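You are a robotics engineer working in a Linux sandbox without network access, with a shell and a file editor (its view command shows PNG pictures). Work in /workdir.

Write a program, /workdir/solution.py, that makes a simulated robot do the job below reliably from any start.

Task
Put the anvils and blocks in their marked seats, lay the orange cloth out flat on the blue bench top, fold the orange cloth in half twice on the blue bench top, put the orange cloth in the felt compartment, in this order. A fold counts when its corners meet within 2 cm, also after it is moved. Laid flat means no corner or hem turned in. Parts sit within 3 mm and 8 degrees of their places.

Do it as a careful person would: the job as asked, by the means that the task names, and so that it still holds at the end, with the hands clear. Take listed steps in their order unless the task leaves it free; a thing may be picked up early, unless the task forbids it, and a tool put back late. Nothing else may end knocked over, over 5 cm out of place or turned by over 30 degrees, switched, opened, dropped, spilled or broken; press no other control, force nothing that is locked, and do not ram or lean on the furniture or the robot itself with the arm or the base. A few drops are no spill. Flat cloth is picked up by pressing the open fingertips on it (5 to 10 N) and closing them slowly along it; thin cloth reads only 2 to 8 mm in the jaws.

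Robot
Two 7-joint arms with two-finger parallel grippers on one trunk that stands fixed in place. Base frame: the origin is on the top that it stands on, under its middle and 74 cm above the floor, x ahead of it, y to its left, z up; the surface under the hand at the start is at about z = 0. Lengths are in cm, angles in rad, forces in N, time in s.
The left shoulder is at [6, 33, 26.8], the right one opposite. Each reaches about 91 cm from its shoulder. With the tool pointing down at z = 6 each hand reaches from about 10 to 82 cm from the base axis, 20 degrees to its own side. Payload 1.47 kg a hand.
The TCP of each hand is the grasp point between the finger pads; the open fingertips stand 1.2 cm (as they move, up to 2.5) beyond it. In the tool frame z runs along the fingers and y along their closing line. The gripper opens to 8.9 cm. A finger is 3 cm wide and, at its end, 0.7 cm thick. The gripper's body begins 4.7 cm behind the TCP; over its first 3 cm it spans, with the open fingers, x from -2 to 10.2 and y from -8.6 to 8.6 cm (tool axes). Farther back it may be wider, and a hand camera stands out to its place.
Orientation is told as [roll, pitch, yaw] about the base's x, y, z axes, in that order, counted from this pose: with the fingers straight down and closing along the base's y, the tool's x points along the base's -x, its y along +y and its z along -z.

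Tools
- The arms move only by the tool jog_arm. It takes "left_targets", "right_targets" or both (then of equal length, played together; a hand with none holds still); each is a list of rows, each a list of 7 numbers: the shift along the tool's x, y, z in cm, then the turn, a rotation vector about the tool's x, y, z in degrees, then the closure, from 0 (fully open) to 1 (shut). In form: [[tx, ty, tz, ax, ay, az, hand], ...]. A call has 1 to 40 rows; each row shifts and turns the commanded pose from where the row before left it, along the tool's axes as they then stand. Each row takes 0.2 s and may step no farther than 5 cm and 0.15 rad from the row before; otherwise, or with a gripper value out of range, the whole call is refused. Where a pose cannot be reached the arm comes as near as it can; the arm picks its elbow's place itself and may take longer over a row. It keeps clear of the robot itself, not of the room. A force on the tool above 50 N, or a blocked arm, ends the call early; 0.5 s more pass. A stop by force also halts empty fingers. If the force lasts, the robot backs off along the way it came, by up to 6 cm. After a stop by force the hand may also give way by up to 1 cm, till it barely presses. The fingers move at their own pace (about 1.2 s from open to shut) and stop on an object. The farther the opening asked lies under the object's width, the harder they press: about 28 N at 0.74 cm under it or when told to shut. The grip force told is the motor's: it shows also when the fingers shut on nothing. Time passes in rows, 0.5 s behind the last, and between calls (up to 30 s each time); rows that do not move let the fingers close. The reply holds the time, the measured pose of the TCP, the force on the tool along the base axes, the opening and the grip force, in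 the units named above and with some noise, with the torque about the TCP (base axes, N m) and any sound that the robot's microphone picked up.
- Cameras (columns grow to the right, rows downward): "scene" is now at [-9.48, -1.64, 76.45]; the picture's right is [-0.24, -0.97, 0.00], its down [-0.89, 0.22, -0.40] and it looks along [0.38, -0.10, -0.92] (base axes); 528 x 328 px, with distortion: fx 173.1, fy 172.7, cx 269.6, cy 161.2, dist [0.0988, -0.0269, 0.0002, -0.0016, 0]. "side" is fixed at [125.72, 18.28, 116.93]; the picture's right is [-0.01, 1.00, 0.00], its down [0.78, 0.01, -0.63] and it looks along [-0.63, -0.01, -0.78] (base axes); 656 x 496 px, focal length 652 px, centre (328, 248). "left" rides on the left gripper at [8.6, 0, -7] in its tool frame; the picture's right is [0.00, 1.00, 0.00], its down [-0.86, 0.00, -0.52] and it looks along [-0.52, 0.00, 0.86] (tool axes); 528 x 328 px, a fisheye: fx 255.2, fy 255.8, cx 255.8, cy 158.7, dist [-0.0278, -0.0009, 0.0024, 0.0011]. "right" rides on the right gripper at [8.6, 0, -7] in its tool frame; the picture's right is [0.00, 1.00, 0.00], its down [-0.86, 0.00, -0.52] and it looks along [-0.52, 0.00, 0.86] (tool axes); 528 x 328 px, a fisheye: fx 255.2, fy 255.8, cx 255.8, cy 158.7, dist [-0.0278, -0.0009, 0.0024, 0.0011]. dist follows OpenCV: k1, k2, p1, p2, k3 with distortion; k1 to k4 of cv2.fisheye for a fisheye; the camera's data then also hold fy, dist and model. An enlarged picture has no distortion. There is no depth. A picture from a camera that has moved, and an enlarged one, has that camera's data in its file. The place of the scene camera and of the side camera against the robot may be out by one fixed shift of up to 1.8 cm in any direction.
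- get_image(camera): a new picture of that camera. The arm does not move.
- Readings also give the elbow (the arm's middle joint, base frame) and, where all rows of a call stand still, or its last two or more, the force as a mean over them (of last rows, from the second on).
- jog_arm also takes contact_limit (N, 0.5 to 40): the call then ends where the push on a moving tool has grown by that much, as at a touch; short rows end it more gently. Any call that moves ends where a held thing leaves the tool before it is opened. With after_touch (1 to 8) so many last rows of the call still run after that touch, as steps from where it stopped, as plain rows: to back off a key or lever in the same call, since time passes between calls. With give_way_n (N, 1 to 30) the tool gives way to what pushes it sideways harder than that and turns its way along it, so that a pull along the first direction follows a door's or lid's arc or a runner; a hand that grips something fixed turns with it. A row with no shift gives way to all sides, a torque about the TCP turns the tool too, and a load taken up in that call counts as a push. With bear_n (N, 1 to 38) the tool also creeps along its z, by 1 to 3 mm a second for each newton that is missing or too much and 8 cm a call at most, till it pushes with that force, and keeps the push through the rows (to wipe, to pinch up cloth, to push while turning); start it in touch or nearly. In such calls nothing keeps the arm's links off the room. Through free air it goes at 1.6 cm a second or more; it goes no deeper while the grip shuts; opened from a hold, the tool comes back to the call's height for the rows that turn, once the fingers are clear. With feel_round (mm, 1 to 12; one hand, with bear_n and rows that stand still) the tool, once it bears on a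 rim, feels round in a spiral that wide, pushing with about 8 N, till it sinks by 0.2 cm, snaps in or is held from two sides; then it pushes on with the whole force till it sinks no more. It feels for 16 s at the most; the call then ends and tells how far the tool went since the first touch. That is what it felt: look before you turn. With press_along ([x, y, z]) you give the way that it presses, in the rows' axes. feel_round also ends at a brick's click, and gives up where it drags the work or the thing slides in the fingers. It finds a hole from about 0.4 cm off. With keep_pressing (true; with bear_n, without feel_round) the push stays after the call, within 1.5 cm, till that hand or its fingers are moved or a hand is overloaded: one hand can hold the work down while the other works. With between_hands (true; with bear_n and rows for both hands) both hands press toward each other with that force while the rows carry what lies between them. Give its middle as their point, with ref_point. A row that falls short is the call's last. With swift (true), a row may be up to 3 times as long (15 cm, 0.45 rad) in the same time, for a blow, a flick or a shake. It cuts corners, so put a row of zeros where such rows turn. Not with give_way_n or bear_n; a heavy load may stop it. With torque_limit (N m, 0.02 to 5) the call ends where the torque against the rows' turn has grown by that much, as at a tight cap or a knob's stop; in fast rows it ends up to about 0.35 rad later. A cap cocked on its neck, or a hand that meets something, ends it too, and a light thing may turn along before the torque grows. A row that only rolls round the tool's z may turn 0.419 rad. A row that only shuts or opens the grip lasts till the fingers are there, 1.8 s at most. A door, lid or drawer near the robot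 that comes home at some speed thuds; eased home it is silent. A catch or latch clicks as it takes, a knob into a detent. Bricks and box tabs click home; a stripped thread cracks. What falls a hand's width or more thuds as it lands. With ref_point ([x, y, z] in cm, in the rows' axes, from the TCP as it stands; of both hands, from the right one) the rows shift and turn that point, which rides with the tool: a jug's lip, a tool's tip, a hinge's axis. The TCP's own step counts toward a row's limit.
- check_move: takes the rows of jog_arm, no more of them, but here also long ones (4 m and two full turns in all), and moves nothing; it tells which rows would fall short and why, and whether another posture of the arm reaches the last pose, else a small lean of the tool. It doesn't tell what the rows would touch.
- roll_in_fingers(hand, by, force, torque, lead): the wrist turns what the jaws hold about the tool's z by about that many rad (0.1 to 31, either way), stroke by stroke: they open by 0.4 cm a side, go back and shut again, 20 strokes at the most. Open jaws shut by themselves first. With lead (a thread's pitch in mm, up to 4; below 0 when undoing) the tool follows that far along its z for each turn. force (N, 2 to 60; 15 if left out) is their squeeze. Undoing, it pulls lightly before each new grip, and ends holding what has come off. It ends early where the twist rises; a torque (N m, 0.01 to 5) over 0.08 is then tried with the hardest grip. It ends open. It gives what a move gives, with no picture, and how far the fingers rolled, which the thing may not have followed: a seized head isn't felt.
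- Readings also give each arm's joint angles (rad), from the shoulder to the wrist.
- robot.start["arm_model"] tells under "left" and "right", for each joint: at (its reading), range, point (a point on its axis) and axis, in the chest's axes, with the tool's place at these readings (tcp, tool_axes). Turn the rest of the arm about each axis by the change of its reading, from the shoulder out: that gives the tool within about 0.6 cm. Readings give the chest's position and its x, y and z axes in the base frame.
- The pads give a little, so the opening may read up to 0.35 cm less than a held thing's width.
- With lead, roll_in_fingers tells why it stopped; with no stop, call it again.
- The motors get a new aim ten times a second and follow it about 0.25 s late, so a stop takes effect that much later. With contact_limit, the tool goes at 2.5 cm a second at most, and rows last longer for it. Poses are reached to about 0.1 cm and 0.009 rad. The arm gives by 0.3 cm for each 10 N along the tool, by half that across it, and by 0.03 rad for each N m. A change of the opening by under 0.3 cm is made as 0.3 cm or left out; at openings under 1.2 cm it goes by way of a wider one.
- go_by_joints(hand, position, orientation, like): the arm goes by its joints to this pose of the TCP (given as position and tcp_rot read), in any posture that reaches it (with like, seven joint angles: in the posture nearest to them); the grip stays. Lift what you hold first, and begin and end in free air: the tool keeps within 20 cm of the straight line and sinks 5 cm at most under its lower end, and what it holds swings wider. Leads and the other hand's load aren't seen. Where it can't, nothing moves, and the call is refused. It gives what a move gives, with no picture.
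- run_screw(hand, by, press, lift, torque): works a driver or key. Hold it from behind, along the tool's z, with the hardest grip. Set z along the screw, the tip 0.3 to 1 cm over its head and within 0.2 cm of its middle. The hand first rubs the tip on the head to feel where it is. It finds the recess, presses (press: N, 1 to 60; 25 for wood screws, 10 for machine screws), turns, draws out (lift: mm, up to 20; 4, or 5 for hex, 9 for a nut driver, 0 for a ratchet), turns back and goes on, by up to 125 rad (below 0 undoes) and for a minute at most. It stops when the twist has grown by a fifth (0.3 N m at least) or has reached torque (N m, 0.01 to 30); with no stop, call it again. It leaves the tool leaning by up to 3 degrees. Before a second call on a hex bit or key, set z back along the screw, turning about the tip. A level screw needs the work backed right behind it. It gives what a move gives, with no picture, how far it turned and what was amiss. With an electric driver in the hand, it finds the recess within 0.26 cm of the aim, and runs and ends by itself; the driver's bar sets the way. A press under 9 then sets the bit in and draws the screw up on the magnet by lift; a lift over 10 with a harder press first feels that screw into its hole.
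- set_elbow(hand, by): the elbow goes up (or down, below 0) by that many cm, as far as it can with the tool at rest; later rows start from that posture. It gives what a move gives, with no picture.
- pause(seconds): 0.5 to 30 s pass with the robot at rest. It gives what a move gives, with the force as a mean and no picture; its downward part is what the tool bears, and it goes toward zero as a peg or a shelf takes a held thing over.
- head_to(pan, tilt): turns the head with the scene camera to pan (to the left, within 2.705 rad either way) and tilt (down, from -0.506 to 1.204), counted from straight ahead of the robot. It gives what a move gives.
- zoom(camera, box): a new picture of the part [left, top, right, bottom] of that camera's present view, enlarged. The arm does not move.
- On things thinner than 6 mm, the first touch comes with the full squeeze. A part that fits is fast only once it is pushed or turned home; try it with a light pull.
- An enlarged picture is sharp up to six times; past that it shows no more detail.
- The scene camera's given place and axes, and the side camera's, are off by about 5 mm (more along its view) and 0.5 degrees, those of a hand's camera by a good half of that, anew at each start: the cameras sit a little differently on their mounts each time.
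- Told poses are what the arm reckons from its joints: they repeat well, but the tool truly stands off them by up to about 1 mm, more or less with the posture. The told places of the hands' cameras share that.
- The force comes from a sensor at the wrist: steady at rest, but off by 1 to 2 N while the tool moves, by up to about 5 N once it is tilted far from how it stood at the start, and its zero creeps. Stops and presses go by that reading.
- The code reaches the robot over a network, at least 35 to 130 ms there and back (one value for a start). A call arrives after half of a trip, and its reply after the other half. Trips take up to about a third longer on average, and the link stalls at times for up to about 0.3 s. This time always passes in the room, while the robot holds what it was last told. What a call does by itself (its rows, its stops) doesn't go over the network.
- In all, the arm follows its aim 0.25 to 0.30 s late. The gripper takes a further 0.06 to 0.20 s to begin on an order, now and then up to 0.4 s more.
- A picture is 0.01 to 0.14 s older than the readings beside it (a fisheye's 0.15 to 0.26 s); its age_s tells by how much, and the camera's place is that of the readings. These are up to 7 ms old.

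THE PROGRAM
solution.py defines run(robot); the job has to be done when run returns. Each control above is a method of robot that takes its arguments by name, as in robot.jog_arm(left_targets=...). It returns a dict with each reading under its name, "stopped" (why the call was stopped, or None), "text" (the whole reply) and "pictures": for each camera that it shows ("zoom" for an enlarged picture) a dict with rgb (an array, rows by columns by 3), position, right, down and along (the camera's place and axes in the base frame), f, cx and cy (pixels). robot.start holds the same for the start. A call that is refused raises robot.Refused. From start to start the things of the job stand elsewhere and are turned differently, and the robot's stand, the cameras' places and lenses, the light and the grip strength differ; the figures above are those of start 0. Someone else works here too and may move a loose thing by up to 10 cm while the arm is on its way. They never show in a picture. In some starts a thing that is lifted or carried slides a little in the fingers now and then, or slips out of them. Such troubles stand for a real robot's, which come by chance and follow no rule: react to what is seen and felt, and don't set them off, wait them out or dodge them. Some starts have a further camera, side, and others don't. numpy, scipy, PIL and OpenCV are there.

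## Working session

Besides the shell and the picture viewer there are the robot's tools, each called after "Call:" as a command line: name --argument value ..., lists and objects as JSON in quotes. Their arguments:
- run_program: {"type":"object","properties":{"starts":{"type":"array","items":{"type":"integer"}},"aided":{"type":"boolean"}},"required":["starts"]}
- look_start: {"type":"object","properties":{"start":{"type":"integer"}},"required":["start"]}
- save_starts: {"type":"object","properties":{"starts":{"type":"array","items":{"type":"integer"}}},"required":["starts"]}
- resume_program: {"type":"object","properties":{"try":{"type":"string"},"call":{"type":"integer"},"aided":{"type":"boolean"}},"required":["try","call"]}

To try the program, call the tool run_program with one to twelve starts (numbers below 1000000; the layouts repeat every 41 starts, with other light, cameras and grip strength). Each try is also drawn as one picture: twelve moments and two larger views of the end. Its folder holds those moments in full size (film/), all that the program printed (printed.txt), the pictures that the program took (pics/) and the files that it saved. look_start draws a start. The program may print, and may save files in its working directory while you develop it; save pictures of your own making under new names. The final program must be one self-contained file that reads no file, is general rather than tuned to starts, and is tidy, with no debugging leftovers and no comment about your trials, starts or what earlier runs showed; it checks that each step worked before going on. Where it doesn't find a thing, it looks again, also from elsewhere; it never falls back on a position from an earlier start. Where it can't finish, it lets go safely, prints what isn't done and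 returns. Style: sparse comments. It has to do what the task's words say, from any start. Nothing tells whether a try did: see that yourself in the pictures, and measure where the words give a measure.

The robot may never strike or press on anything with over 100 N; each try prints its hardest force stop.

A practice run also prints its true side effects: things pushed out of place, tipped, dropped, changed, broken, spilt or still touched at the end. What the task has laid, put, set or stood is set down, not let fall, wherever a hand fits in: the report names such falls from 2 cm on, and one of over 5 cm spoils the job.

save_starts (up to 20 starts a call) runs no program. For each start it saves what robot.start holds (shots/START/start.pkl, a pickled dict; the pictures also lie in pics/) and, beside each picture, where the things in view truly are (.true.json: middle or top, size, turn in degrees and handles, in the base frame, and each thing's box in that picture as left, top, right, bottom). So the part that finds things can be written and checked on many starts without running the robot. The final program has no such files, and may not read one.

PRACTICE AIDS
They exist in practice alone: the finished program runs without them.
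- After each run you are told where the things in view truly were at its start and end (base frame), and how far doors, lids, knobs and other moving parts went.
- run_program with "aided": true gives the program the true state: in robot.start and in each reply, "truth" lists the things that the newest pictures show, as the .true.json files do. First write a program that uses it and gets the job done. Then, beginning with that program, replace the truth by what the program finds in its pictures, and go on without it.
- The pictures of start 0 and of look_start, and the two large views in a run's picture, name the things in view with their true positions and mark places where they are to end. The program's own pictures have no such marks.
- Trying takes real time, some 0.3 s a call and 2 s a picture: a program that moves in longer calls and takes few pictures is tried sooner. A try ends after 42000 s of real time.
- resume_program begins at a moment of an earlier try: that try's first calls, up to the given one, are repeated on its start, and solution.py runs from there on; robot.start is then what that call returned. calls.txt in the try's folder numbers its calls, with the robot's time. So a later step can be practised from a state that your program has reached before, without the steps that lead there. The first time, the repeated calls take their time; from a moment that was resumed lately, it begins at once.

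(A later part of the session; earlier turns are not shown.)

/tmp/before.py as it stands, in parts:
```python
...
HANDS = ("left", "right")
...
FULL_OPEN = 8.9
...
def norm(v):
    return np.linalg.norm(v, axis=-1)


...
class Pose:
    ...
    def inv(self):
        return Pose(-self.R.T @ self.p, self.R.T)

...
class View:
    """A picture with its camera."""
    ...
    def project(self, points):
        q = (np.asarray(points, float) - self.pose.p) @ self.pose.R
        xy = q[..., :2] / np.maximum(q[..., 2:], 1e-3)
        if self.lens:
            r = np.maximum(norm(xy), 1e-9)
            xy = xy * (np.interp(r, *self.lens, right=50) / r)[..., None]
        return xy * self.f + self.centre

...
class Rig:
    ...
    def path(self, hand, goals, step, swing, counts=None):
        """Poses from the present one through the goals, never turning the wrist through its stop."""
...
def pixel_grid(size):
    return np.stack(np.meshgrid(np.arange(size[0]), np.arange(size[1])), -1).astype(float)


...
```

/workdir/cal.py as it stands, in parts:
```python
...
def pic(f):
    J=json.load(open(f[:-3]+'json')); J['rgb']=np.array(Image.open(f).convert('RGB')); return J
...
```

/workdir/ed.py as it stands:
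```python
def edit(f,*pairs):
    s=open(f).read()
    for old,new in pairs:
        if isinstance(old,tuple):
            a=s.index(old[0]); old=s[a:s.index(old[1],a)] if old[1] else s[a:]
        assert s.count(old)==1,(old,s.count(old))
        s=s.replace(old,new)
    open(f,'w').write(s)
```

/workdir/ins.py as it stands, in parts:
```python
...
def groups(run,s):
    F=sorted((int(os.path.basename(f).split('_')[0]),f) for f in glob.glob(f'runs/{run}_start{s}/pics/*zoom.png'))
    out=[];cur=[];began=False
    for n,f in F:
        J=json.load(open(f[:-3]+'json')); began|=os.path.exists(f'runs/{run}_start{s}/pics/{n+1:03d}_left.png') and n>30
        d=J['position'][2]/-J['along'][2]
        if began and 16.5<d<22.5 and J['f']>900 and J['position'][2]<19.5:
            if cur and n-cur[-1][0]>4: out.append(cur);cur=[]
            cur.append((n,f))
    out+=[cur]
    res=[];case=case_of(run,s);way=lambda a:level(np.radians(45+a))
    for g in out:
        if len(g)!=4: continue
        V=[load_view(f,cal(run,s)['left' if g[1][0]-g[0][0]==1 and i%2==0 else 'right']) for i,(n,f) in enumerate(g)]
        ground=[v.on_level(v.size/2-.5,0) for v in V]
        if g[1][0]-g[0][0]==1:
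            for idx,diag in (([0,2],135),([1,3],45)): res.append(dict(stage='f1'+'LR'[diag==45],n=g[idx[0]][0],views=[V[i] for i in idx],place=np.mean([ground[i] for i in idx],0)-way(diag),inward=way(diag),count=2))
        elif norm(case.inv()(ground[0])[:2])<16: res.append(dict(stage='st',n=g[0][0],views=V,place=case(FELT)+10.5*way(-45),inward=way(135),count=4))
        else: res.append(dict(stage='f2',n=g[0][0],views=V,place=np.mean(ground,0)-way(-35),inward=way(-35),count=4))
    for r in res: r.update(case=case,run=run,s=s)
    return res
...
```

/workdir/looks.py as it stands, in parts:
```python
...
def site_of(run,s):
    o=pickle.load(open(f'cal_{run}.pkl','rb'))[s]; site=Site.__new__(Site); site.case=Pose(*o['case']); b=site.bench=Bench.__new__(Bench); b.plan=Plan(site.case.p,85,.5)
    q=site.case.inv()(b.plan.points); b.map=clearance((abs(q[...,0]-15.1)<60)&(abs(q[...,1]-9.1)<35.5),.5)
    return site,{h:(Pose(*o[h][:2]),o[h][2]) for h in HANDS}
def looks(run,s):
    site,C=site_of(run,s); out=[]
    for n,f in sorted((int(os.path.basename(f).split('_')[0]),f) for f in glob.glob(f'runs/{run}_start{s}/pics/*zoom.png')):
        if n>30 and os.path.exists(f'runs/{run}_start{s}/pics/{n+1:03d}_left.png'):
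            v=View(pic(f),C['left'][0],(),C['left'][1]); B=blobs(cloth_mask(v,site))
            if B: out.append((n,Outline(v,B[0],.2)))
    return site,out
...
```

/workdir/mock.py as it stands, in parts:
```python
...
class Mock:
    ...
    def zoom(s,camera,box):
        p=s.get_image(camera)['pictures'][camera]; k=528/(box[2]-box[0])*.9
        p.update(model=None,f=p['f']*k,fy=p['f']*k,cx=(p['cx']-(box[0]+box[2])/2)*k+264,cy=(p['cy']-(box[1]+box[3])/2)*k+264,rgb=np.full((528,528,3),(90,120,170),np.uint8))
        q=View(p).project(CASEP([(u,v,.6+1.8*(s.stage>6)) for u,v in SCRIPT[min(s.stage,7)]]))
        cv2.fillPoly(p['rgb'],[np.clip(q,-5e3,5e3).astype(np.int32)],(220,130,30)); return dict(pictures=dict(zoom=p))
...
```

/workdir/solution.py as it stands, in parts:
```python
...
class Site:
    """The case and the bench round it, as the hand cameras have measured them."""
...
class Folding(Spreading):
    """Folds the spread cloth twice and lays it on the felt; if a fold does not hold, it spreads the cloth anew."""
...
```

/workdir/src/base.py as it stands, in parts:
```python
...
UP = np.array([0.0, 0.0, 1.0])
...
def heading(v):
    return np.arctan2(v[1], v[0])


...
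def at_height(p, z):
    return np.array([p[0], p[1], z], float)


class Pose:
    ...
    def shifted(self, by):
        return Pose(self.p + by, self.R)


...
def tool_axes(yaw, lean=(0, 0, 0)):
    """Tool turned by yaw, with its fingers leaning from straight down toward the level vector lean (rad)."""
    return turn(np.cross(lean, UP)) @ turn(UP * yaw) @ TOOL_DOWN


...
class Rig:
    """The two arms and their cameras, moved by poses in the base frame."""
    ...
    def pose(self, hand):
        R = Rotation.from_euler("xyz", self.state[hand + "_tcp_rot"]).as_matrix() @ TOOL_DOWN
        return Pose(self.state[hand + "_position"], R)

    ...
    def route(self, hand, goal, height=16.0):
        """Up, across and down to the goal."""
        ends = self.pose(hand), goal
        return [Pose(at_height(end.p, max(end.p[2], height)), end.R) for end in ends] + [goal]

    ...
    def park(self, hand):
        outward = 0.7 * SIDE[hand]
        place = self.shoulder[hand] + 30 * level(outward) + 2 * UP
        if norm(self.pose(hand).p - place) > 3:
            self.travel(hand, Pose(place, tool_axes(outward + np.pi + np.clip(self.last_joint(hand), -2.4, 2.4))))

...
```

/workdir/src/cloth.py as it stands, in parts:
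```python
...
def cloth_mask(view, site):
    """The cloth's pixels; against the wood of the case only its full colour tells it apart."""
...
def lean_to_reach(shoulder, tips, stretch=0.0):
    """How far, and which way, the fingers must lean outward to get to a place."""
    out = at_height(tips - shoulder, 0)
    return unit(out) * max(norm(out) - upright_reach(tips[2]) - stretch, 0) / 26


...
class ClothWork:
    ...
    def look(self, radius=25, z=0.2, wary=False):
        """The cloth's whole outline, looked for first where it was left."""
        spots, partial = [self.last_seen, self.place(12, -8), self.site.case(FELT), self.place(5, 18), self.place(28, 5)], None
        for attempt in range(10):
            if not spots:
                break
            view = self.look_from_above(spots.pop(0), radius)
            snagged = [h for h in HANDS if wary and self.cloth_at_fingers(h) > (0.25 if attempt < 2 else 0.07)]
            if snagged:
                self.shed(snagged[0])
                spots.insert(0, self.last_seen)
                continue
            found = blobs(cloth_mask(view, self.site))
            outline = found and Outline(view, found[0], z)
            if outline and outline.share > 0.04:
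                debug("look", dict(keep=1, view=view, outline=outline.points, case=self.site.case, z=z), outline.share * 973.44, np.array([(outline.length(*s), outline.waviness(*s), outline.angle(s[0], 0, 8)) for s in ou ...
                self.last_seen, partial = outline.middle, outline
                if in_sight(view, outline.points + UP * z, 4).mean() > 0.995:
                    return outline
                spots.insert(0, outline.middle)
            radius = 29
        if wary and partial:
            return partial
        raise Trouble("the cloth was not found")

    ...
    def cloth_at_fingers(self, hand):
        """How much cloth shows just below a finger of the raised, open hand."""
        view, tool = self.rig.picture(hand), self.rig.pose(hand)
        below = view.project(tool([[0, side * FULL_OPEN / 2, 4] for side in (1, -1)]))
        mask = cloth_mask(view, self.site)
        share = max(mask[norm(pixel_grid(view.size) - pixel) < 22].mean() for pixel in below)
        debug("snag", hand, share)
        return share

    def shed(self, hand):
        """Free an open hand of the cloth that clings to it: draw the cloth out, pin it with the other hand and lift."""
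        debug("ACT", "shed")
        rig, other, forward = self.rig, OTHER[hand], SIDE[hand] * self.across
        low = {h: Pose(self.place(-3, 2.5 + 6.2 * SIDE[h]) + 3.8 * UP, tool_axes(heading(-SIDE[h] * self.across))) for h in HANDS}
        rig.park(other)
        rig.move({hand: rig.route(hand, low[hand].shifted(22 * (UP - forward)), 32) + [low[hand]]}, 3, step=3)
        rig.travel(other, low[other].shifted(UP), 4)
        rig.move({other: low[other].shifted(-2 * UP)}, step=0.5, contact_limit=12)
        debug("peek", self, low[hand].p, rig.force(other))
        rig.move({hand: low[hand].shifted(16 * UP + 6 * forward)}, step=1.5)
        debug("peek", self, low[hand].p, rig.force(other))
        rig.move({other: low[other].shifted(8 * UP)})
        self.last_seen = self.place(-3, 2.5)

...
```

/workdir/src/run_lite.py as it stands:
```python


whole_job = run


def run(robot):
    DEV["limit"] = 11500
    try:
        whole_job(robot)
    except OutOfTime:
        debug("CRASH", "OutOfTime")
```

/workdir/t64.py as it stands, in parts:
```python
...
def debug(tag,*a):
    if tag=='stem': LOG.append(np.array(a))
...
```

View /workdir/pics/m.png

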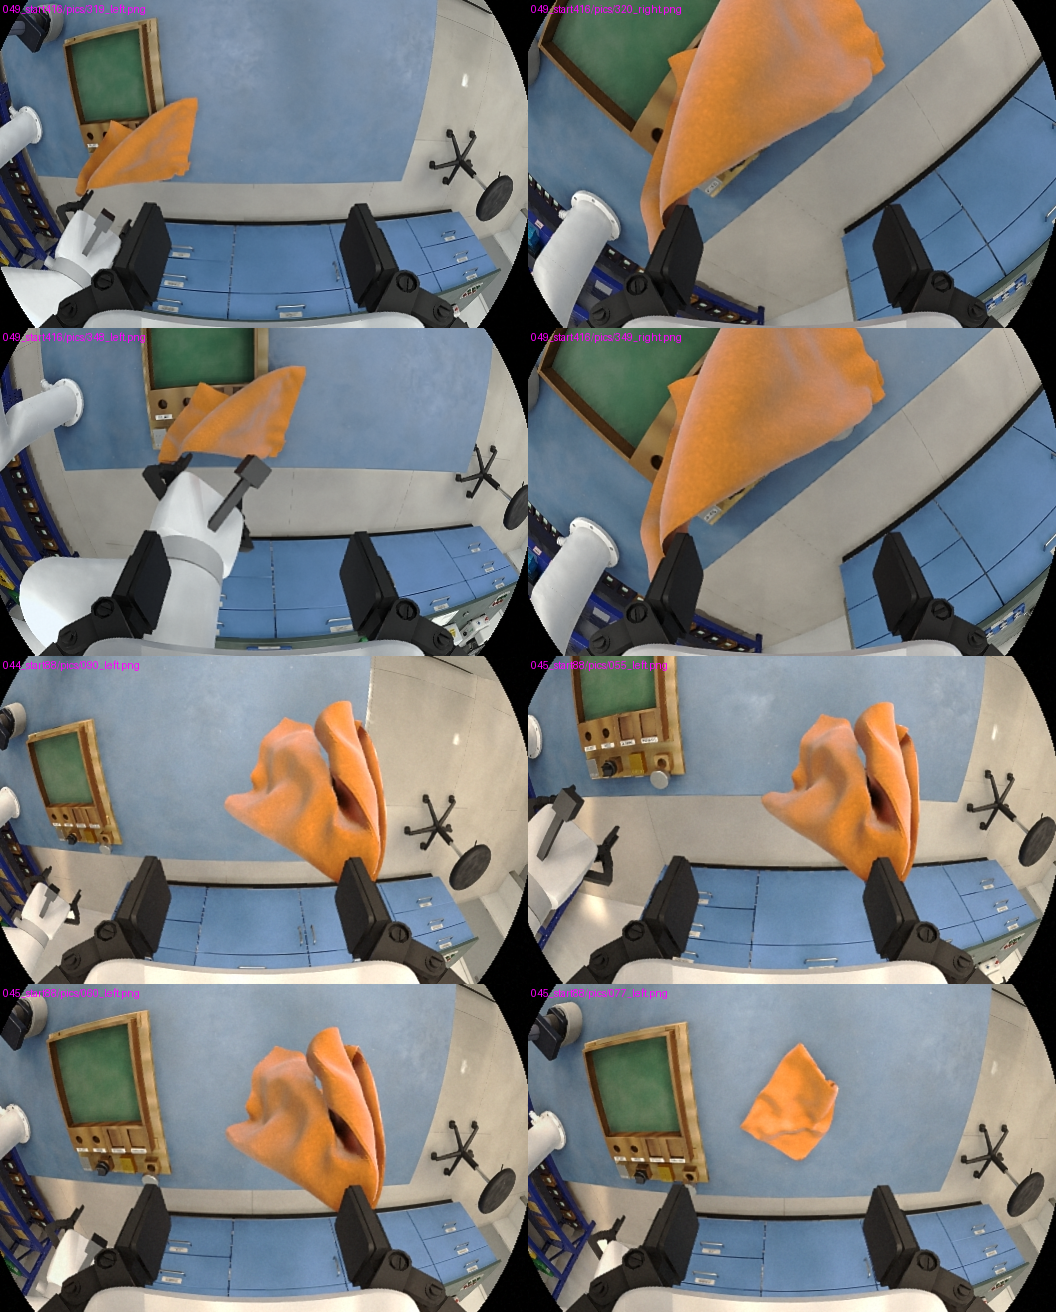

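```bash
cd /workdir; cat > t67.py <<'E'
from looks import *
OPT=[(0,4,22),(0.7,1.2,22),(0.9,1.0,18),(1.2,1.2,18)]
def score(site,C,h,p):
    v=View(pic(p),C[h][0],(),C[h][1]); a=np.radians(31.1); Rc=np.array([[0,1,0],[-np.cos(a),0,-np.sin(a)],[-np.sin(a),0,np.cos(a)]]).T
    tool=v.told@Pose([8.6,0,-7],Rc).inv(); m=cloth_mask(v,site); G=pixel_grid(v.size)
    return [round(float(max(m[norm(G-px)<r].mean() for px in v.project(tool([[0,sd*(FULL_OPEN/2+y),z] for sd in (1,-1)])))),2) for y,z,r in OPT]
def shares(a):
    run,s=a
    try: site,C=site_of(run,s)
    except Exception: site,C=site_of('064','1000'); C={h:(Pose(),np.ones(3)) for h in HANDS}
    out=[]
    for f in sorted(glob.glob(f'runs/{run}_start{s}/pics/*_left.png'),key=lambda f:int(os.path.basename(f).split('_')[0])):
        n=int(os.path.basename(f).split('_')[0]); g=f'runs/{run}_start{s}/pics/{n+1:03d}_right.png'
        if n>30 and os.path.exists(g): out.append((n,score(site,C,'left',f),score(site,C,'right',g)))
    return run,s,len(out),[o for o in out if np.max(o[1:])>0.0]
if __name__=='__main__':
    from multiprocessing import Pool
    J=[('049','416'),('044','88'),('045','88')]+[(run,d.split('start')[1]) for run in sys.argv[1:] for d in sorted(glob.glob(f'runs/{run}_start*'))]
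    with Pool(2) as p:
        for r in p.imap(shares,J): print(*r,flush=True)
E
time python t67.py 064 062
```

```text
049 416 21 [(319, [0.15, 0.0, 0.0, 0.0], [0.31, 0.26, 0.27, 0.45]), (324, [0.0, 0.0, 0.0, 0.0], [0.31, 0.25, 0.26, 0.44]), (328, [0.0, 0.0, 0.0, 0.0], [0.31, 0.26, 0.27, 0.45]), (332, [0.0, 0.0, 0.0, 0.0], [0.31, 0.25, 0.27, 0.44]), (336, [0.0, 0.0, 0.0, 0.0], [0.31, 0.25, 0.27, 0.44]), (340, [0.0, 0.0, 0.0, 0.0], [0.31, 0.26, 0.27, 0.45]), (344, [0.0, 0.0, 0.0, 0.0], [0.31, 0.25, 0.27, 0.45]), (348, [0.0, 0.0, 0.0, 0.0], [0.31, 0.25, 0.27, 0.45])]
044 88 8 [(60, [1.0, 0.28, 0.22, 0.3], [0.0, 0.01, 0.01, 0.0]), (64, [1.0, 0.27, 0.21, 0.31], [0.0, 0.0, 0.0, 0.0]), (69, [1.0, 0.29, 0.24, 0.35], [0.0, 0.0, 0.0, 0.0]), (73, [1.0, 0.3, 0.25, 0.36], [0.0, 0.02, 0.03, 0.03]), (77, [1.0, 0.3, 0.26, 0.36], [0.0, 0.0, 0.0, 0.0]), (82, [1.0, 0.3, 0.25, 0.35], [0.0, 0.0, 0.0, 0.0]), (86, [1.0, 0.3, 0.25, 0.34], [0.0, 0.02, 0.01, 0.01]), (90, [1.0, 0.29, 0.24, 0.33], [0.0, 0.01, 0.01, 0.01])]
045 88 2 [(60, [1.0, 0.28, 0.22, 0.3], [0.0, 0.0, 0.0, 0.0])]
064 1000 7 []
064 1001 11 []
064 1002 41 []
064 1003 67 [(955, [0.24, 0.0, 0.0, 0.0], [0.02, 0.11, 0.07, 0.21])]
064 1004 19 []
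064 1005 7 []
064 1006 46 []
064 1007 45 []
064 1008 14 []
064 1009 126 []
064 1010 135 []
064 1011 35 [(385, [0.02, 0.0, 0.0, 0.0], [0.0, 0.0, 0.0, 0.0])]
062 30 5 []
062 31 5 []
062 32 103 [(1309, [0.23, 0.0, 0.0, 0.0], [0.0, 0.0, 0.0, 0.0]), (1323, [0.01, 0.09, 0.02, 0.13], [0.0, 0.0, 0.0, 0.0])]
062 33 14 []
062 34 4 []
062 35 24 []
062 36 70 []
062 37 46 []
062 38 22 []
062 39 21 []
062 40 42 []
062 906 78 []
real	2m37.189s
user	4m38.516s
sys	0m16.421s
```

```bash
cd /workdir; python - <<'E'
from ed import edit
edit('src/cloth.py',
('''        for attempt in range(10):
            if not spots:''','''        for _ in range(10):
            if not spots:'''),
('''            snagged = [h for h in HANDS if wary and self.cloth_at_fingers(h) > (0.25 if attempt < 2 else 0.07)]
            if snagged:
                self.shed(snagged[0])
''','''            clinging = {h: self.cloth_at_fingers(h) for h in HANDS if wary}
            if max(clinging.values(), default=0) > 0.1:
                self.shed(max(clinging, key=clinging.get))
'''),
('"""How much cloth shows just below a finger of the raised, open hand."""','"""How much cloth shows at the outer side of a fingertip of the raised, open hand."""'),
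('below = view.project(tool([[0, side * FULL_OPEN / 2, 4] for side in (1, -1)]))','tips = view.project(tool([[0, side * (FULL_OPEN / 2 + 1.2), 1.2] for side in (1, -1)]))'),
('- pixel) < 22].mean() for pixel in below)','- pixel) < 18].mean() for pixel in tips)'),
('''        rig.park(other)
        rig.move({hand: rig.route(hand, low[hand].shifted(22 * (UP - forward)), 32) + [low[hand]]}, 3, step=3)
''','''        high = low[hand].p + 22 * (UP - forward)
        axes = tool_axes(heading(-forward), lean_to_reach(rig.shoulder[hand], at_height(high, 32)))
        rig.park(other)
        rig.move({hand: rig.route(hand, Pose(high, axes), 32) + [low[hand]]}, 3, step=3)
'''))
E
python final.py lite; cat >> solution.py <<'E'


def run(robot):
    rig = Rig(robot)
    debug("begin", rig)
    site = Site(rig)
    work = Folding(site)
    work.look(wary=True)
    move = rig.move
    def logged(goals, *a, **k):
        ok = move(goals, *a, **k)
        print(round(rig.state["time"]), list(goals), ok, rig.state["stopped"], [rig.pose(h).p.round(1) for h in HANDS], [np.round(rig.state[h + "_joint angles"], 1) for h in goals])
        return ok
    rig.move = logged
    work.shed("right")
    work.look(wary=True)
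E
sed -n '/def move/,/def stroke/p' src/base.py | head -50
```

```text
python3.13: No module named pyflakes
2439 lines, longest 794
    def move(self, goals, opening=None, step=4.0, swing=0.125, rest=0, **options):
        """Take each hand in goals through its poses, together; tells whether they came through."""
        goals = {h: [g] if isinstance(g, Pose) else list(g) for h, g in goals.items()}
        counts = np.max([[len(leg) for leg in self.path(h, g, step, swing)] for h, g in goals.items()], 0).tolist()
        rows = {}
        for h, g in goals.items():
            poses = sum(self.path(h, g, step, swing, counts), []) + g[-1:] * rest
            self.opening[h] = self.opening[h] if opening is None else opening
            rows[h] = self.rows(self.pose(h), poses, [self.opening[h]] * len(poses))
        return self.jog(rows, **options)

    def stroke(self, shifts, openings, **options):
```

Call:
resume_program --try "064_start1000" --call 1

```text
start 1000: the program ran to its end; ended at 55 s after 27 calls; force stops 0; side effects: none; picture: runs/065_start1000/film.png
truly, at the start (base frame, cm): flat anvil middle [52.3, -8.5, 1.8], turned -79.0 degrees; vee anvil middle [38.0, -16.8, 3.5], turned 45.0 degrees; steel hardness block middle [37.2, -24.2, 1.7], turned -76.0 degrees; brass hardness block middle [42.6, -12.2, 2.1], turned 45.0 degrees; orange cloth middle [64.1, 26.7, 1.9], its own corners [[57.6, 24.3, 2.6], [62.7, 34.2, 2.4], [63.6, 31.3, 4.7], [62.9, 20.4, 0.1]], 26% lying open; blue bench top top [31.8, 15.6, 0.0], turned 45.0 degrees; felt compartment top [25.6, 0.5, 1.8], turned 45.0 degrees; anvil case middle [27.6, -1.5, 2.7], turned 45.0 degrees; anvil case work board middle [30.1, -3.9, 1.7], turned 45.0 degrees
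truly, at the end (base frame, cm): flat anvil middle [52.3, -8.5, 1.8], turned -79.0 degrees; vee anvil middle [38.0, -16.8, 3.5], turned 45.0 degrees; steel hardness block middle [37.2, -24.2, 1.7], turned -76.0 degrees; brass hardness block middle [42.6, -12.2, 2.1], turned 45.0 degrees; orange cloth middle [64.1, 26.7, 1.9], its own corners [[57.6, 24.3, 2.6], [62.7, 34.2, 2.4], [63.6, 31.3, 4.7], [62.9, 20.4, 0.1]], 26% lying open; blue bench top top [31.8, 15.6, 0.0], turned 45.0 degrees; felt compartment top [25.6, 0.5, 1.8], turned 45.0 degrees; anvil case middle [27.6, -1.5, 2.7], turned 45.0 degrees; anvil case work board middle [30.1, -3.9, 1.7], turned 45.0 degrees
30 ['left'] True None [array([29.1, 52.4, 28.6]), array([ 43.9, -12.4,  21.1])] [array([ 0.2, -0.8, -0.7,  2.4, -0.5,  1.5,  2.8])]
39 ['right'] True None [array([29.1, 52.3, 28.6]), array([52.2, 17.4,  4. ])] [array([ 0.8,  1. ,  0.1,  1.1, -0.1,  1. ,  1.7])]
43 ['left'] True None [array([43.6, 26.2,  4.8]), array([52.2, 17.3,  3.9])] [array([ 0.8,  0.1, -0.7,  2.6,  0.1,  0.5,  2.5])]
45 ['left'] False stopped in row 7 (left hand): the force on the tool changed by as much as was asked; the commanded pose now lies on the row's line, as far along as the tool got [array([43.4, 26.2,  2.4]), array([52.2, 17.3,  3.9])] [array([ 0.8,  0.2, -0.6,  2.6,  0.2,  0.4,  2.4])]
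48 ['right'] True None [array([43.4, 26.2,  2.4]), array([56.3, 13. , 19.7])] [array([ 0.7,  0.9,  0.1,  0.9, -0.1,  1.4,  1.6])]
49 ['left'] True None [array([43.3, 26.1, 11.9]), array([56.3, 13. , 19.7])] [array([ 0.8, -0.2, -0.6,  2.5, -0.1,  0.7,  2.6])]
55 ['left', 'right'] True None [array([42.9, 26.6, 44.9]), array([ 44. , -12.5,  21.1])] [array([ 0.8, -0.3, -0.5,  1.7, -0.2,  1.8,  2.7]), array([ 0.2, -0.1,  0.3,  2.2,  0. ,  1. , -1.1])]
```

```bash
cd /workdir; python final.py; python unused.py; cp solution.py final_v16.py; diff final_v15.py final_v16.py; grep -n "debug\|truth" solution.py
```

```text
python3.13: No module named pyflakes
2270 lines, longest 134
undefined set()
[]
1549c1549
<         for attempt in range(10):
---
>         for _ in range(10):
1553,1555c1553,1555
<             snagged = [h for h in HANDS if wary and self.cloth_at_fingers(h) > (0.25 if attempt < 2 else 0.07)]
<             if snagged:
<                 self.shed(snagged[0])
---
>             clinging = {h: self.cloth_at_fingers(h) for h in HANDS if wary}
>             if max(clinging.values(), default=0) > 0.1:
>                 self.shed(max(clinging, key=clinging.get))
1675c1675
<         """How much cloth shows just below a finger of the raised, open hand."""
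---
>         """How much cloth shows at the outer side of a fingertip of the raised, open hand."""
1677c1677
<         below = view.project(tool([[0, side * FULL_OPEN / 2, 4] for side in (1, -1)]))
---
>         tips = view.project(tool([[0, side * (FULL_OPEN / 2 + 1.2), 1.2] for side in (1, -1)]))
1679c1679
<         share = max(mask[norm(pixel_grid(view.size) - pixel) < 22].mean() for pixel in below)
---
>         share = max(mask[norm(pixel_grid(view.size) - pixel) < 18].mean() for pixel in tips)
1685a1686,1687
>         high = low[hand].p + 22 * (UP - forward)
>         axes = tool_axes(heading(-forward), lean_to_reach(rig.shoulder[hand], at_height(high, 32)))
1687c1689
<         rig.move({hand: rig.route(hand, low[hand].shifted(22 * (UP - forward)), 32) + [low[hand]]}, 3, step=3)
---
>         rig.move({hand: rig.route(hand, Pose(high, axes), 32) + [low[hand]]}, 3, step=3)
```

Call:
run_program --starts '[1012,1013,1014,1015]'

```text
start 1012: the program ran to its end; ended at 1867 s after 805 calls; force stops 1, the hardest at 50 N; side effects: none; picture: runs/066_start1012/film.png
truly, at the start (base frame, cm): flat anvil middle [50.5, -4.0, 1.8], turned -31.0 degrees; vee anvil middle [38.0, -16.8, 3.5], turned 45.0 degrees; steel hardness block middle [36.6, -24.2, 1.8], turned -7.0 degrees; brass hardness block middle [42.6, -12.2, 2.1], turned 45.0 degrees; orange cloth middle [57.8, 18.0, 2.1], its own corners [[51.1, 23.4, 2.5], [64.4, 23.5, 0.1], [62.4, 26.7, 3.5], [48.7, 12.1, 0.1]], 23% lying open; blue bench top top [31.8, 15.6, 0.0], turned 45.0 degrees; felt compartment top [25.6, 0.5, 1.8], turned 45.0 degrees; anvil case middle [27.6, -1.5, 2.7], turned 45.0 degrees; anvil case work board middle [30.1, -3.9, 1.7], turned 45.0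 degrees
truly, at the end (base frame, cm): flat anvil middle [29.4, -14.6, 4.0], turned -46.0 degrees; vee anvil middle [33.2, -10.7, 4.3], turned 45.0 degrees; steel hardness block middle [36.7, -6.7, 4.4], turned 45.0 degrees; brass hardness block middle [40.5, -3.0, 4.4], turned 45.0 degrees; orange cloth middle [25.0, 0.8, 2.1], its own corners [[34.7, 0.5, 2.3], [35.4, -0.5, 2.2], [36.0, 0.6, 1.9], [35.8, 0.3, 1.9]], 26% lying open; blue bench top top [31.8, 15.6, 0.0], turned 45.0 degrees; felt compartment top [25.6, 0.5, 1.8], turned 45.0 degrees
the cloth's corners do not meet; trying again
the cloth's layers do not lie evenly; trying again
the cloth's layers do not lie evenly; trying again
the cloth's corners do not meet; trying again
the fingers did not catch the cloth; trying again
the cloth's corners do not meet; trying again
the cloth's corners do not meet; trying again
the cloth's corners do not meet; trying again
the cloth's corners do not meet; trying again
the cloth's corners do not meet; trying again
the cloth's corners do not meet; trying again
The parts are seated and the folded cloth is in the felt compartment.

start 1013: the program ran to its end; ended at 3614 s after 1414 calls; force stops 0; side effects: none; picture: runs/066_start1013/film.png
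truly, at the start (base frame, cm): flat anvil middle [49.0, -9.6, 3.0], turned 1.0 degrees; vee anvil middle [38.0, -16.8, 3.5], turned 45.0 degrees; steel hardness block middle [35.1, -26.1, 1.6], turned -45.0 degrees; brass hardness block middle [42.6, -12.2, 2.1], turned 45.0 degrees; orange cloth middle [53.6, 28.7, 2.1], its own corners [[46.6, 31.5, 1.6], [58.2, 36.0, 0.1], [54.5, 35.6, 2.3], [49.2, 19.2, 0.1]], 24% lying open; blue bench top top [31.8, 15.6, 0.0], turned 45.0 degrees; felt compartment top [25.6, 0.5, 1.8], turned 45.0 degrees; anvil case middle [27.6, -1.5, 2.7], turned 45.0 degrees; anvil case work board middle [30.1, -3.9, 1.7], turned 45.0 degrees
truly, at the end (base frame, cm): flat anvil middle [29.4, -14.5, 4.0], turned -14.0 degrees; vee anvil middle [33.3, -10.7, 4.3], turned 44.0 degrees; steel hardness block middle [36.9, -6.7, 4.4], turned 45.0 degrees; brass hardness block middle [40.5, -3.0, 4.4], turned 45.0 degrees; orange cloth middle [25.0, 0.0, 2.2], its own corners [[35.4, 0.5, 2.3], [35.6, 0.3, 2.1], [36.0, 0.1, 2.0], [34.8, 0.3, 2.7]], 25% lying open; blue bench top top [31.8, 15.6, 0.0], turned 45.0 degrees; felt compartment top [25.7, 0.5, 1.8], turned 45.0 degrees
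the brass block did not stay in the fingers; trying again
the brass block did not stay in the fingers; trying again
the fingers did not catch the cloth; trying again
the fingers did not catch the cloth; trying again
the fingers did not catch the cloth; trying again
the cloth's corners do not meet; trying again
the fingers did not catch the cloth; trying again
the fingers did not catch the cloth; trying again
the cloth's corners do not meet; trying again
the fingers did not catch the cloth; trying again
the fingers did not catch the cloth; trying again
the fingers did not catch the cloth; trying again
The parts are seated and the folded cloth is in the felt compartment.

start 1014: the program ran to its end; ended at 1698 s after 681 calls; force stops 0; side effects: none; picture: runs/066_start1014/film.png
truly, at the start (base frame, cm): flat anvil middle [51.1, -10.7, 1.7], turned 41.0 degrees; vee anvil middle [38.0, -16.8, 3.5], turned 45.0 degrees; steel hardness block middle [31.0, -23.1, 2.1], turned -115.0 degrees; brass hardness block middle [42.6, -12.2, 2.1], turned 45.0 degrees; orange cloth middle [53.8, 22.9, 2.2], its own corners [[46.2, 26.3, 0.7], [58.4, 29.9, 0.1], [52.7, 29.5, 5.6], [49.9, 15.2, 0.1]], 24% lying open; blue bench top top [31.8, 15.6, 0.0], turned 45.0 degrees; felt compartment top [25.6, 0.5, 1.8], turned 45.0 degrees; anvil case middle [27.6, -1.5, 2.7], turned 45.0 degrees; anvil case work board middle [30.1, -3.9, 1.7], turned 45.0 degrees
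truly, at the end (base frame, cm): flat anvil middle [29.3, -14.6, 4.0], turned 15.0 degrees; vee anvil middle [33.2, -10.7, 4.3], turned 45.0 degrees; steel hardness block middle [36.8, -6.7, 4.4], turned 45.0 degrees; brass hardness block middle [40.5, -3.1, 4.4], turned 45.0 degrees; orange cloth middle [24.5, 0.1, 2.1], its own corners [[35.1, -0.2, 1.9], [33.9, -0.3, 2.7], [35.2, 0.4, 2.5], [35.5, 0.1, 2.6]], 26% lying open; blue bench top top [31.8, 15.6, 0.0], turned 45.0 degrees; felt compartment top [25.6, 0.4, 1.8], turned 45.0 degrees
the cloth's corners do not meet; trying again
the cloth's corners do not meet; trying again
the cloth's corners do not meet; trying again
the fingers did not catch the cloth; trying again
the fingers did not catch the cloth; trying again
the fingers did not catch the cloth; trying again
the fingers did not catch the cloth; trying again
the fingers did not catch the cloth; trying again
the fingers did not catch the cloth; trying again
the fingers did not catch the cloth; trying again
the fingers did not catch the cloth; trying again
The parts are seated and the folded cloth is in the felt compartment.

start 1015: the program ran to its end; ended at 1089 s after 446 calls; force stops 0; side effects: none; picture: runs/066_start1015/film.png
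truly, at the start (base frame, cm): flat anvil middle [49.7, -6.3, 3.0], turned -78.0 degrees; vee anvil middle [38.0, -16.8, 3.5], turned 45.0 degrees; steel hardness block middle [33.9, -22.7, 2.1], turned 166.0 degrees; brass hardness block middle [42.6, -12.2, 2.1], turned 45.0 degrees; orange cloth middle [54.9, 20.1, 2.1], its own corners [[47.8, 25.6, 0.1], [60.3, 25.1, 0.1], [55.9, 24.8, 4.5], [49.3, 14.7, 0.1]], 25% lying open; blue bench top top [31.8, 15.6, 0.0], turned 45.0 degrees; felt compartment top [25.6, 0.5, 1.8], turned 45.0 degrees; anvil case middle [27.6, -1.5, 2.7], turned 45.0 degrees; anvil case work board middle [30.0, -3.9, 1.7], turned 45.0 degrees
truly, at the end (base frame, cm): flat anvil middle [29.2, -14.5, 4.0], turned -93.0 degrees; vee anvil middle [33.1, -10.7, 4.3], turned 43.0 degrees; steel hardness block middle [36.7, -6.8, 4.4], turned 45.0 degrees; brass hardness block middle [40.4, -3.1, 4.4], turned 45.0 degrees; orange cloth middle [24.5, 0.2, 2.4], its own corners [[35.0, 0.1, 2.1], [34.1, 0.9, 2.4], [35.5, 1.2, 1.9], [35.0, 1.1, 2.0]], 26% lying open; blue bench top top [31.8, 15.6, 0.0], turned 45.0 degrees; felt compartment top [25.6, 0.5, 1.8], turned 45.0 degrees
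the cloth's corners do not meet; trying again
The parts are seated and the folded cloth is in the felt compartment.
```

```bash
cd /workdir; cmp solution.py final_v16.py && echo same; python - <<'E'
import numpy as np, itertools
C={1012:[[34.7,0.5,2.3],[35.4,-0.5,2.2],[36.0,0.6,1.9],[35.8,0.3,1.9]],1013:[[35.4,0.5,2.3],[35.6,0.3,2.1],[36.0,0.1,2.0],[34.8,0.3,2.7]],
1014:[[35.1,-0.2,1.9],[33.9,-0.3,2.7],[35.2,0.4,2.5],[35.5,0.1,2.6]],1015:[[35.0,0.1,2.1],[34.1,0.9,2.4],[35.5,1.2,1.9],[35.0,1.1,2.0]]}
P={1012:[[29.4,-14.6],[33.2,-10.7],[36.7,-6.7],[40.5,-3.0]],1013:[[29.4,-14.5],[33.3,-10.7],[36.9,-6.7],[40.5,-3.0]],1014:[[29.3,-14.6],[33.2,-10.7],[36.8,-6.7],[40.5,-3.1]],1015:[[29.2,-14.5],[33.1,-10.7],[36.7,-6.8],[40.4,-3.1]]}
S=np.array([[-8,-10.4],[-2.6,-10.4],[2.8,-10.15],[8,-10.15]]);c=np.sqrt(.5);R=np.array([[c,-c],[c,c]])
for s in C: print(s,'corners %.2f'%max(np.linalg.norm(np.subtract(a,b)) for a,b in itertools.combinations(C[s],2)),'parts',np.linalg.norm(P[s]-(S@R.T+[27.6,-1.5]),axis=1).round(2))
E
python cal.py 066 >/dev/null; python ins.py 066; cat > t68.py <<'E'
from looks import *
import ins
def one(a):
    run,s=a; site,L=looks(run,s); G=ins.groups(run,s); f1=[g['n'] for g in G if g['stage']=='f1L'][-1]
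    n,o=[x for x in L if x[0]<f1][-1]; T=[]
    Z=sorted((int(os.path.basename(f).split('_')[0]),f) for f in glob.glob(f'runs/{run}_start{s}/pics/*zoom.png'))
    for k,f in ([z for z in Z if z[0]==n][0],[z for z in Z if z[0]>f1+5][0],Z[-1]):
        im=cv2.resize(cv2.imread(f),(250,250),interpolation=cv2.INTER_AREA); cv2.putText(im,f'{s} {k}',(2,14),0,.5,(0,255,255),2); T.append(im)
    return s,round(o.share,3),np.hstack(T)
if __name__=='__main__':
    from multiprocessing import Pool
    J=[('064',str(s)) for s in range(1000,1012) if s!=1003]+[('066',str(s)) for s in range(1012,1016)]
    with Pool(2) as p: R=p.map(one,J,1)
    print([r[:2] for r in R]); T=[r[2] for r in R]; T.append(np.zeros_like(T[0]))
    cv2.imwrite('pics/m.png',np.vstack([np.hstack(T[i:i+2]) for i in range(0,16,2)]))
E
python t68.py; grep -v "s jog_arm$\|s zoom$\|s get_image$" runs/066_start1012/calls.txt | head -20
```

```text
same
1012 corners 1.36 parts [0.14 0.08 0.06 0.07]
1013 corners 1.40 parts [0.1  0.18 0.14 0.07]
1014 corners 1.65 parts [0.09 0.08 0.04 0.1 ]
1015 corners 1.52 parts [0.1  0.02 0.12 0.09]
1012 228f1L:1.4/0.8*!! 229f1R:3.4/0.5!! 262f1L:0.9/0.9 263f1R:0.8/0.8 310f1L:1.2*/1.4*!! 311f1R:1.1/0.9 357f1L:1.4*/1.5!! 358f1R:0.0/0.0 508f1L:3.1/3.8!! 509f1R:0.0/0.0 565f1L:0.7/0.7 566f1R:1.9/1.5!! 616f1L:0.8/0.7 617f1R:1.5/1.7!! 672f1L:0.8/0.7 673f1R:4.1/3.5!! 704f1L:1.1/0.9 705f1R:3.9/0.8!! 736f1L:0.8/0.8 737f1R:2.3/2.1!! 782f1L:0.3/0.3 783f1R:1.0/0.9 828f2:1.4/1.4/1.1/1.4 857st:1.3/1.4/1.4/1.2
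1013 544f1L:0.0/0.0 545f1R:0.8/0.7 586f2:1.0/2.0/1.4/1.2!! 809f1L:0.0/0.0 810f1R:0.0/0.0 850f2:2.1/2.5/2.5/2.4!! 1409f1L:0.0/0.0 1410f1R:0.5/0.5 1450f2:0.9/0.9/0.9/0.9 1479st:0.7/0.4/0.8/1.3
1014 200f1L:0.4/0.4 201f1R:1.8*/1.7!! 234f1L:0.0/0.0 235f1R:4.1/1.4*!! 314f1L:0.8*/0.9* 315f1R:1.5/1.4!! 657f1L:0.8/0.0 658f1R:0.0/0.0 700f2:0.0/1.1/0.0/1.5 729st:1.4/0.8/1.6/1.4
1015 239f1L:0.0/0.0 240f1R:0.0/0.0 289f2:2.0/1.9/1.8/2.0!! 413f1L:0.0/0.4 414f1R:0.3/0.4 456f2:1.0/1.2/1.1/0.9 486st:1.3/1.5/1.5/1.4
[('1000', 0.97), ('1001', 0.986), ('1002', 0.984), ('1004', 0.991), ('1005', 0.973), ('1006', 0.972), ('1007', 0.985), ('1008', 0.992), ('1009', 0.976), ('1010', 1.003), ('1011', 0.967), ('1012', 0.998), ('1013', 0.999), ('1014', 0.982), ('1015', 0.986)]
26 52.7 s check_move
42 86.0 s check_move
56 111.5 s check_move
82 163.8 s check_move
228 501.9 s go_by_joints
384 864.7 s go_by_joints
415 943.3 s go_by_joints
434 986.3 s go_by_joints
516 1170.6 s go_by_joints
704 1615.2 s go_by_joints
705 1616.7 s go_by_joints
773 1778.9 s go_by_joints
802 1858.5 s go_by_joints
```

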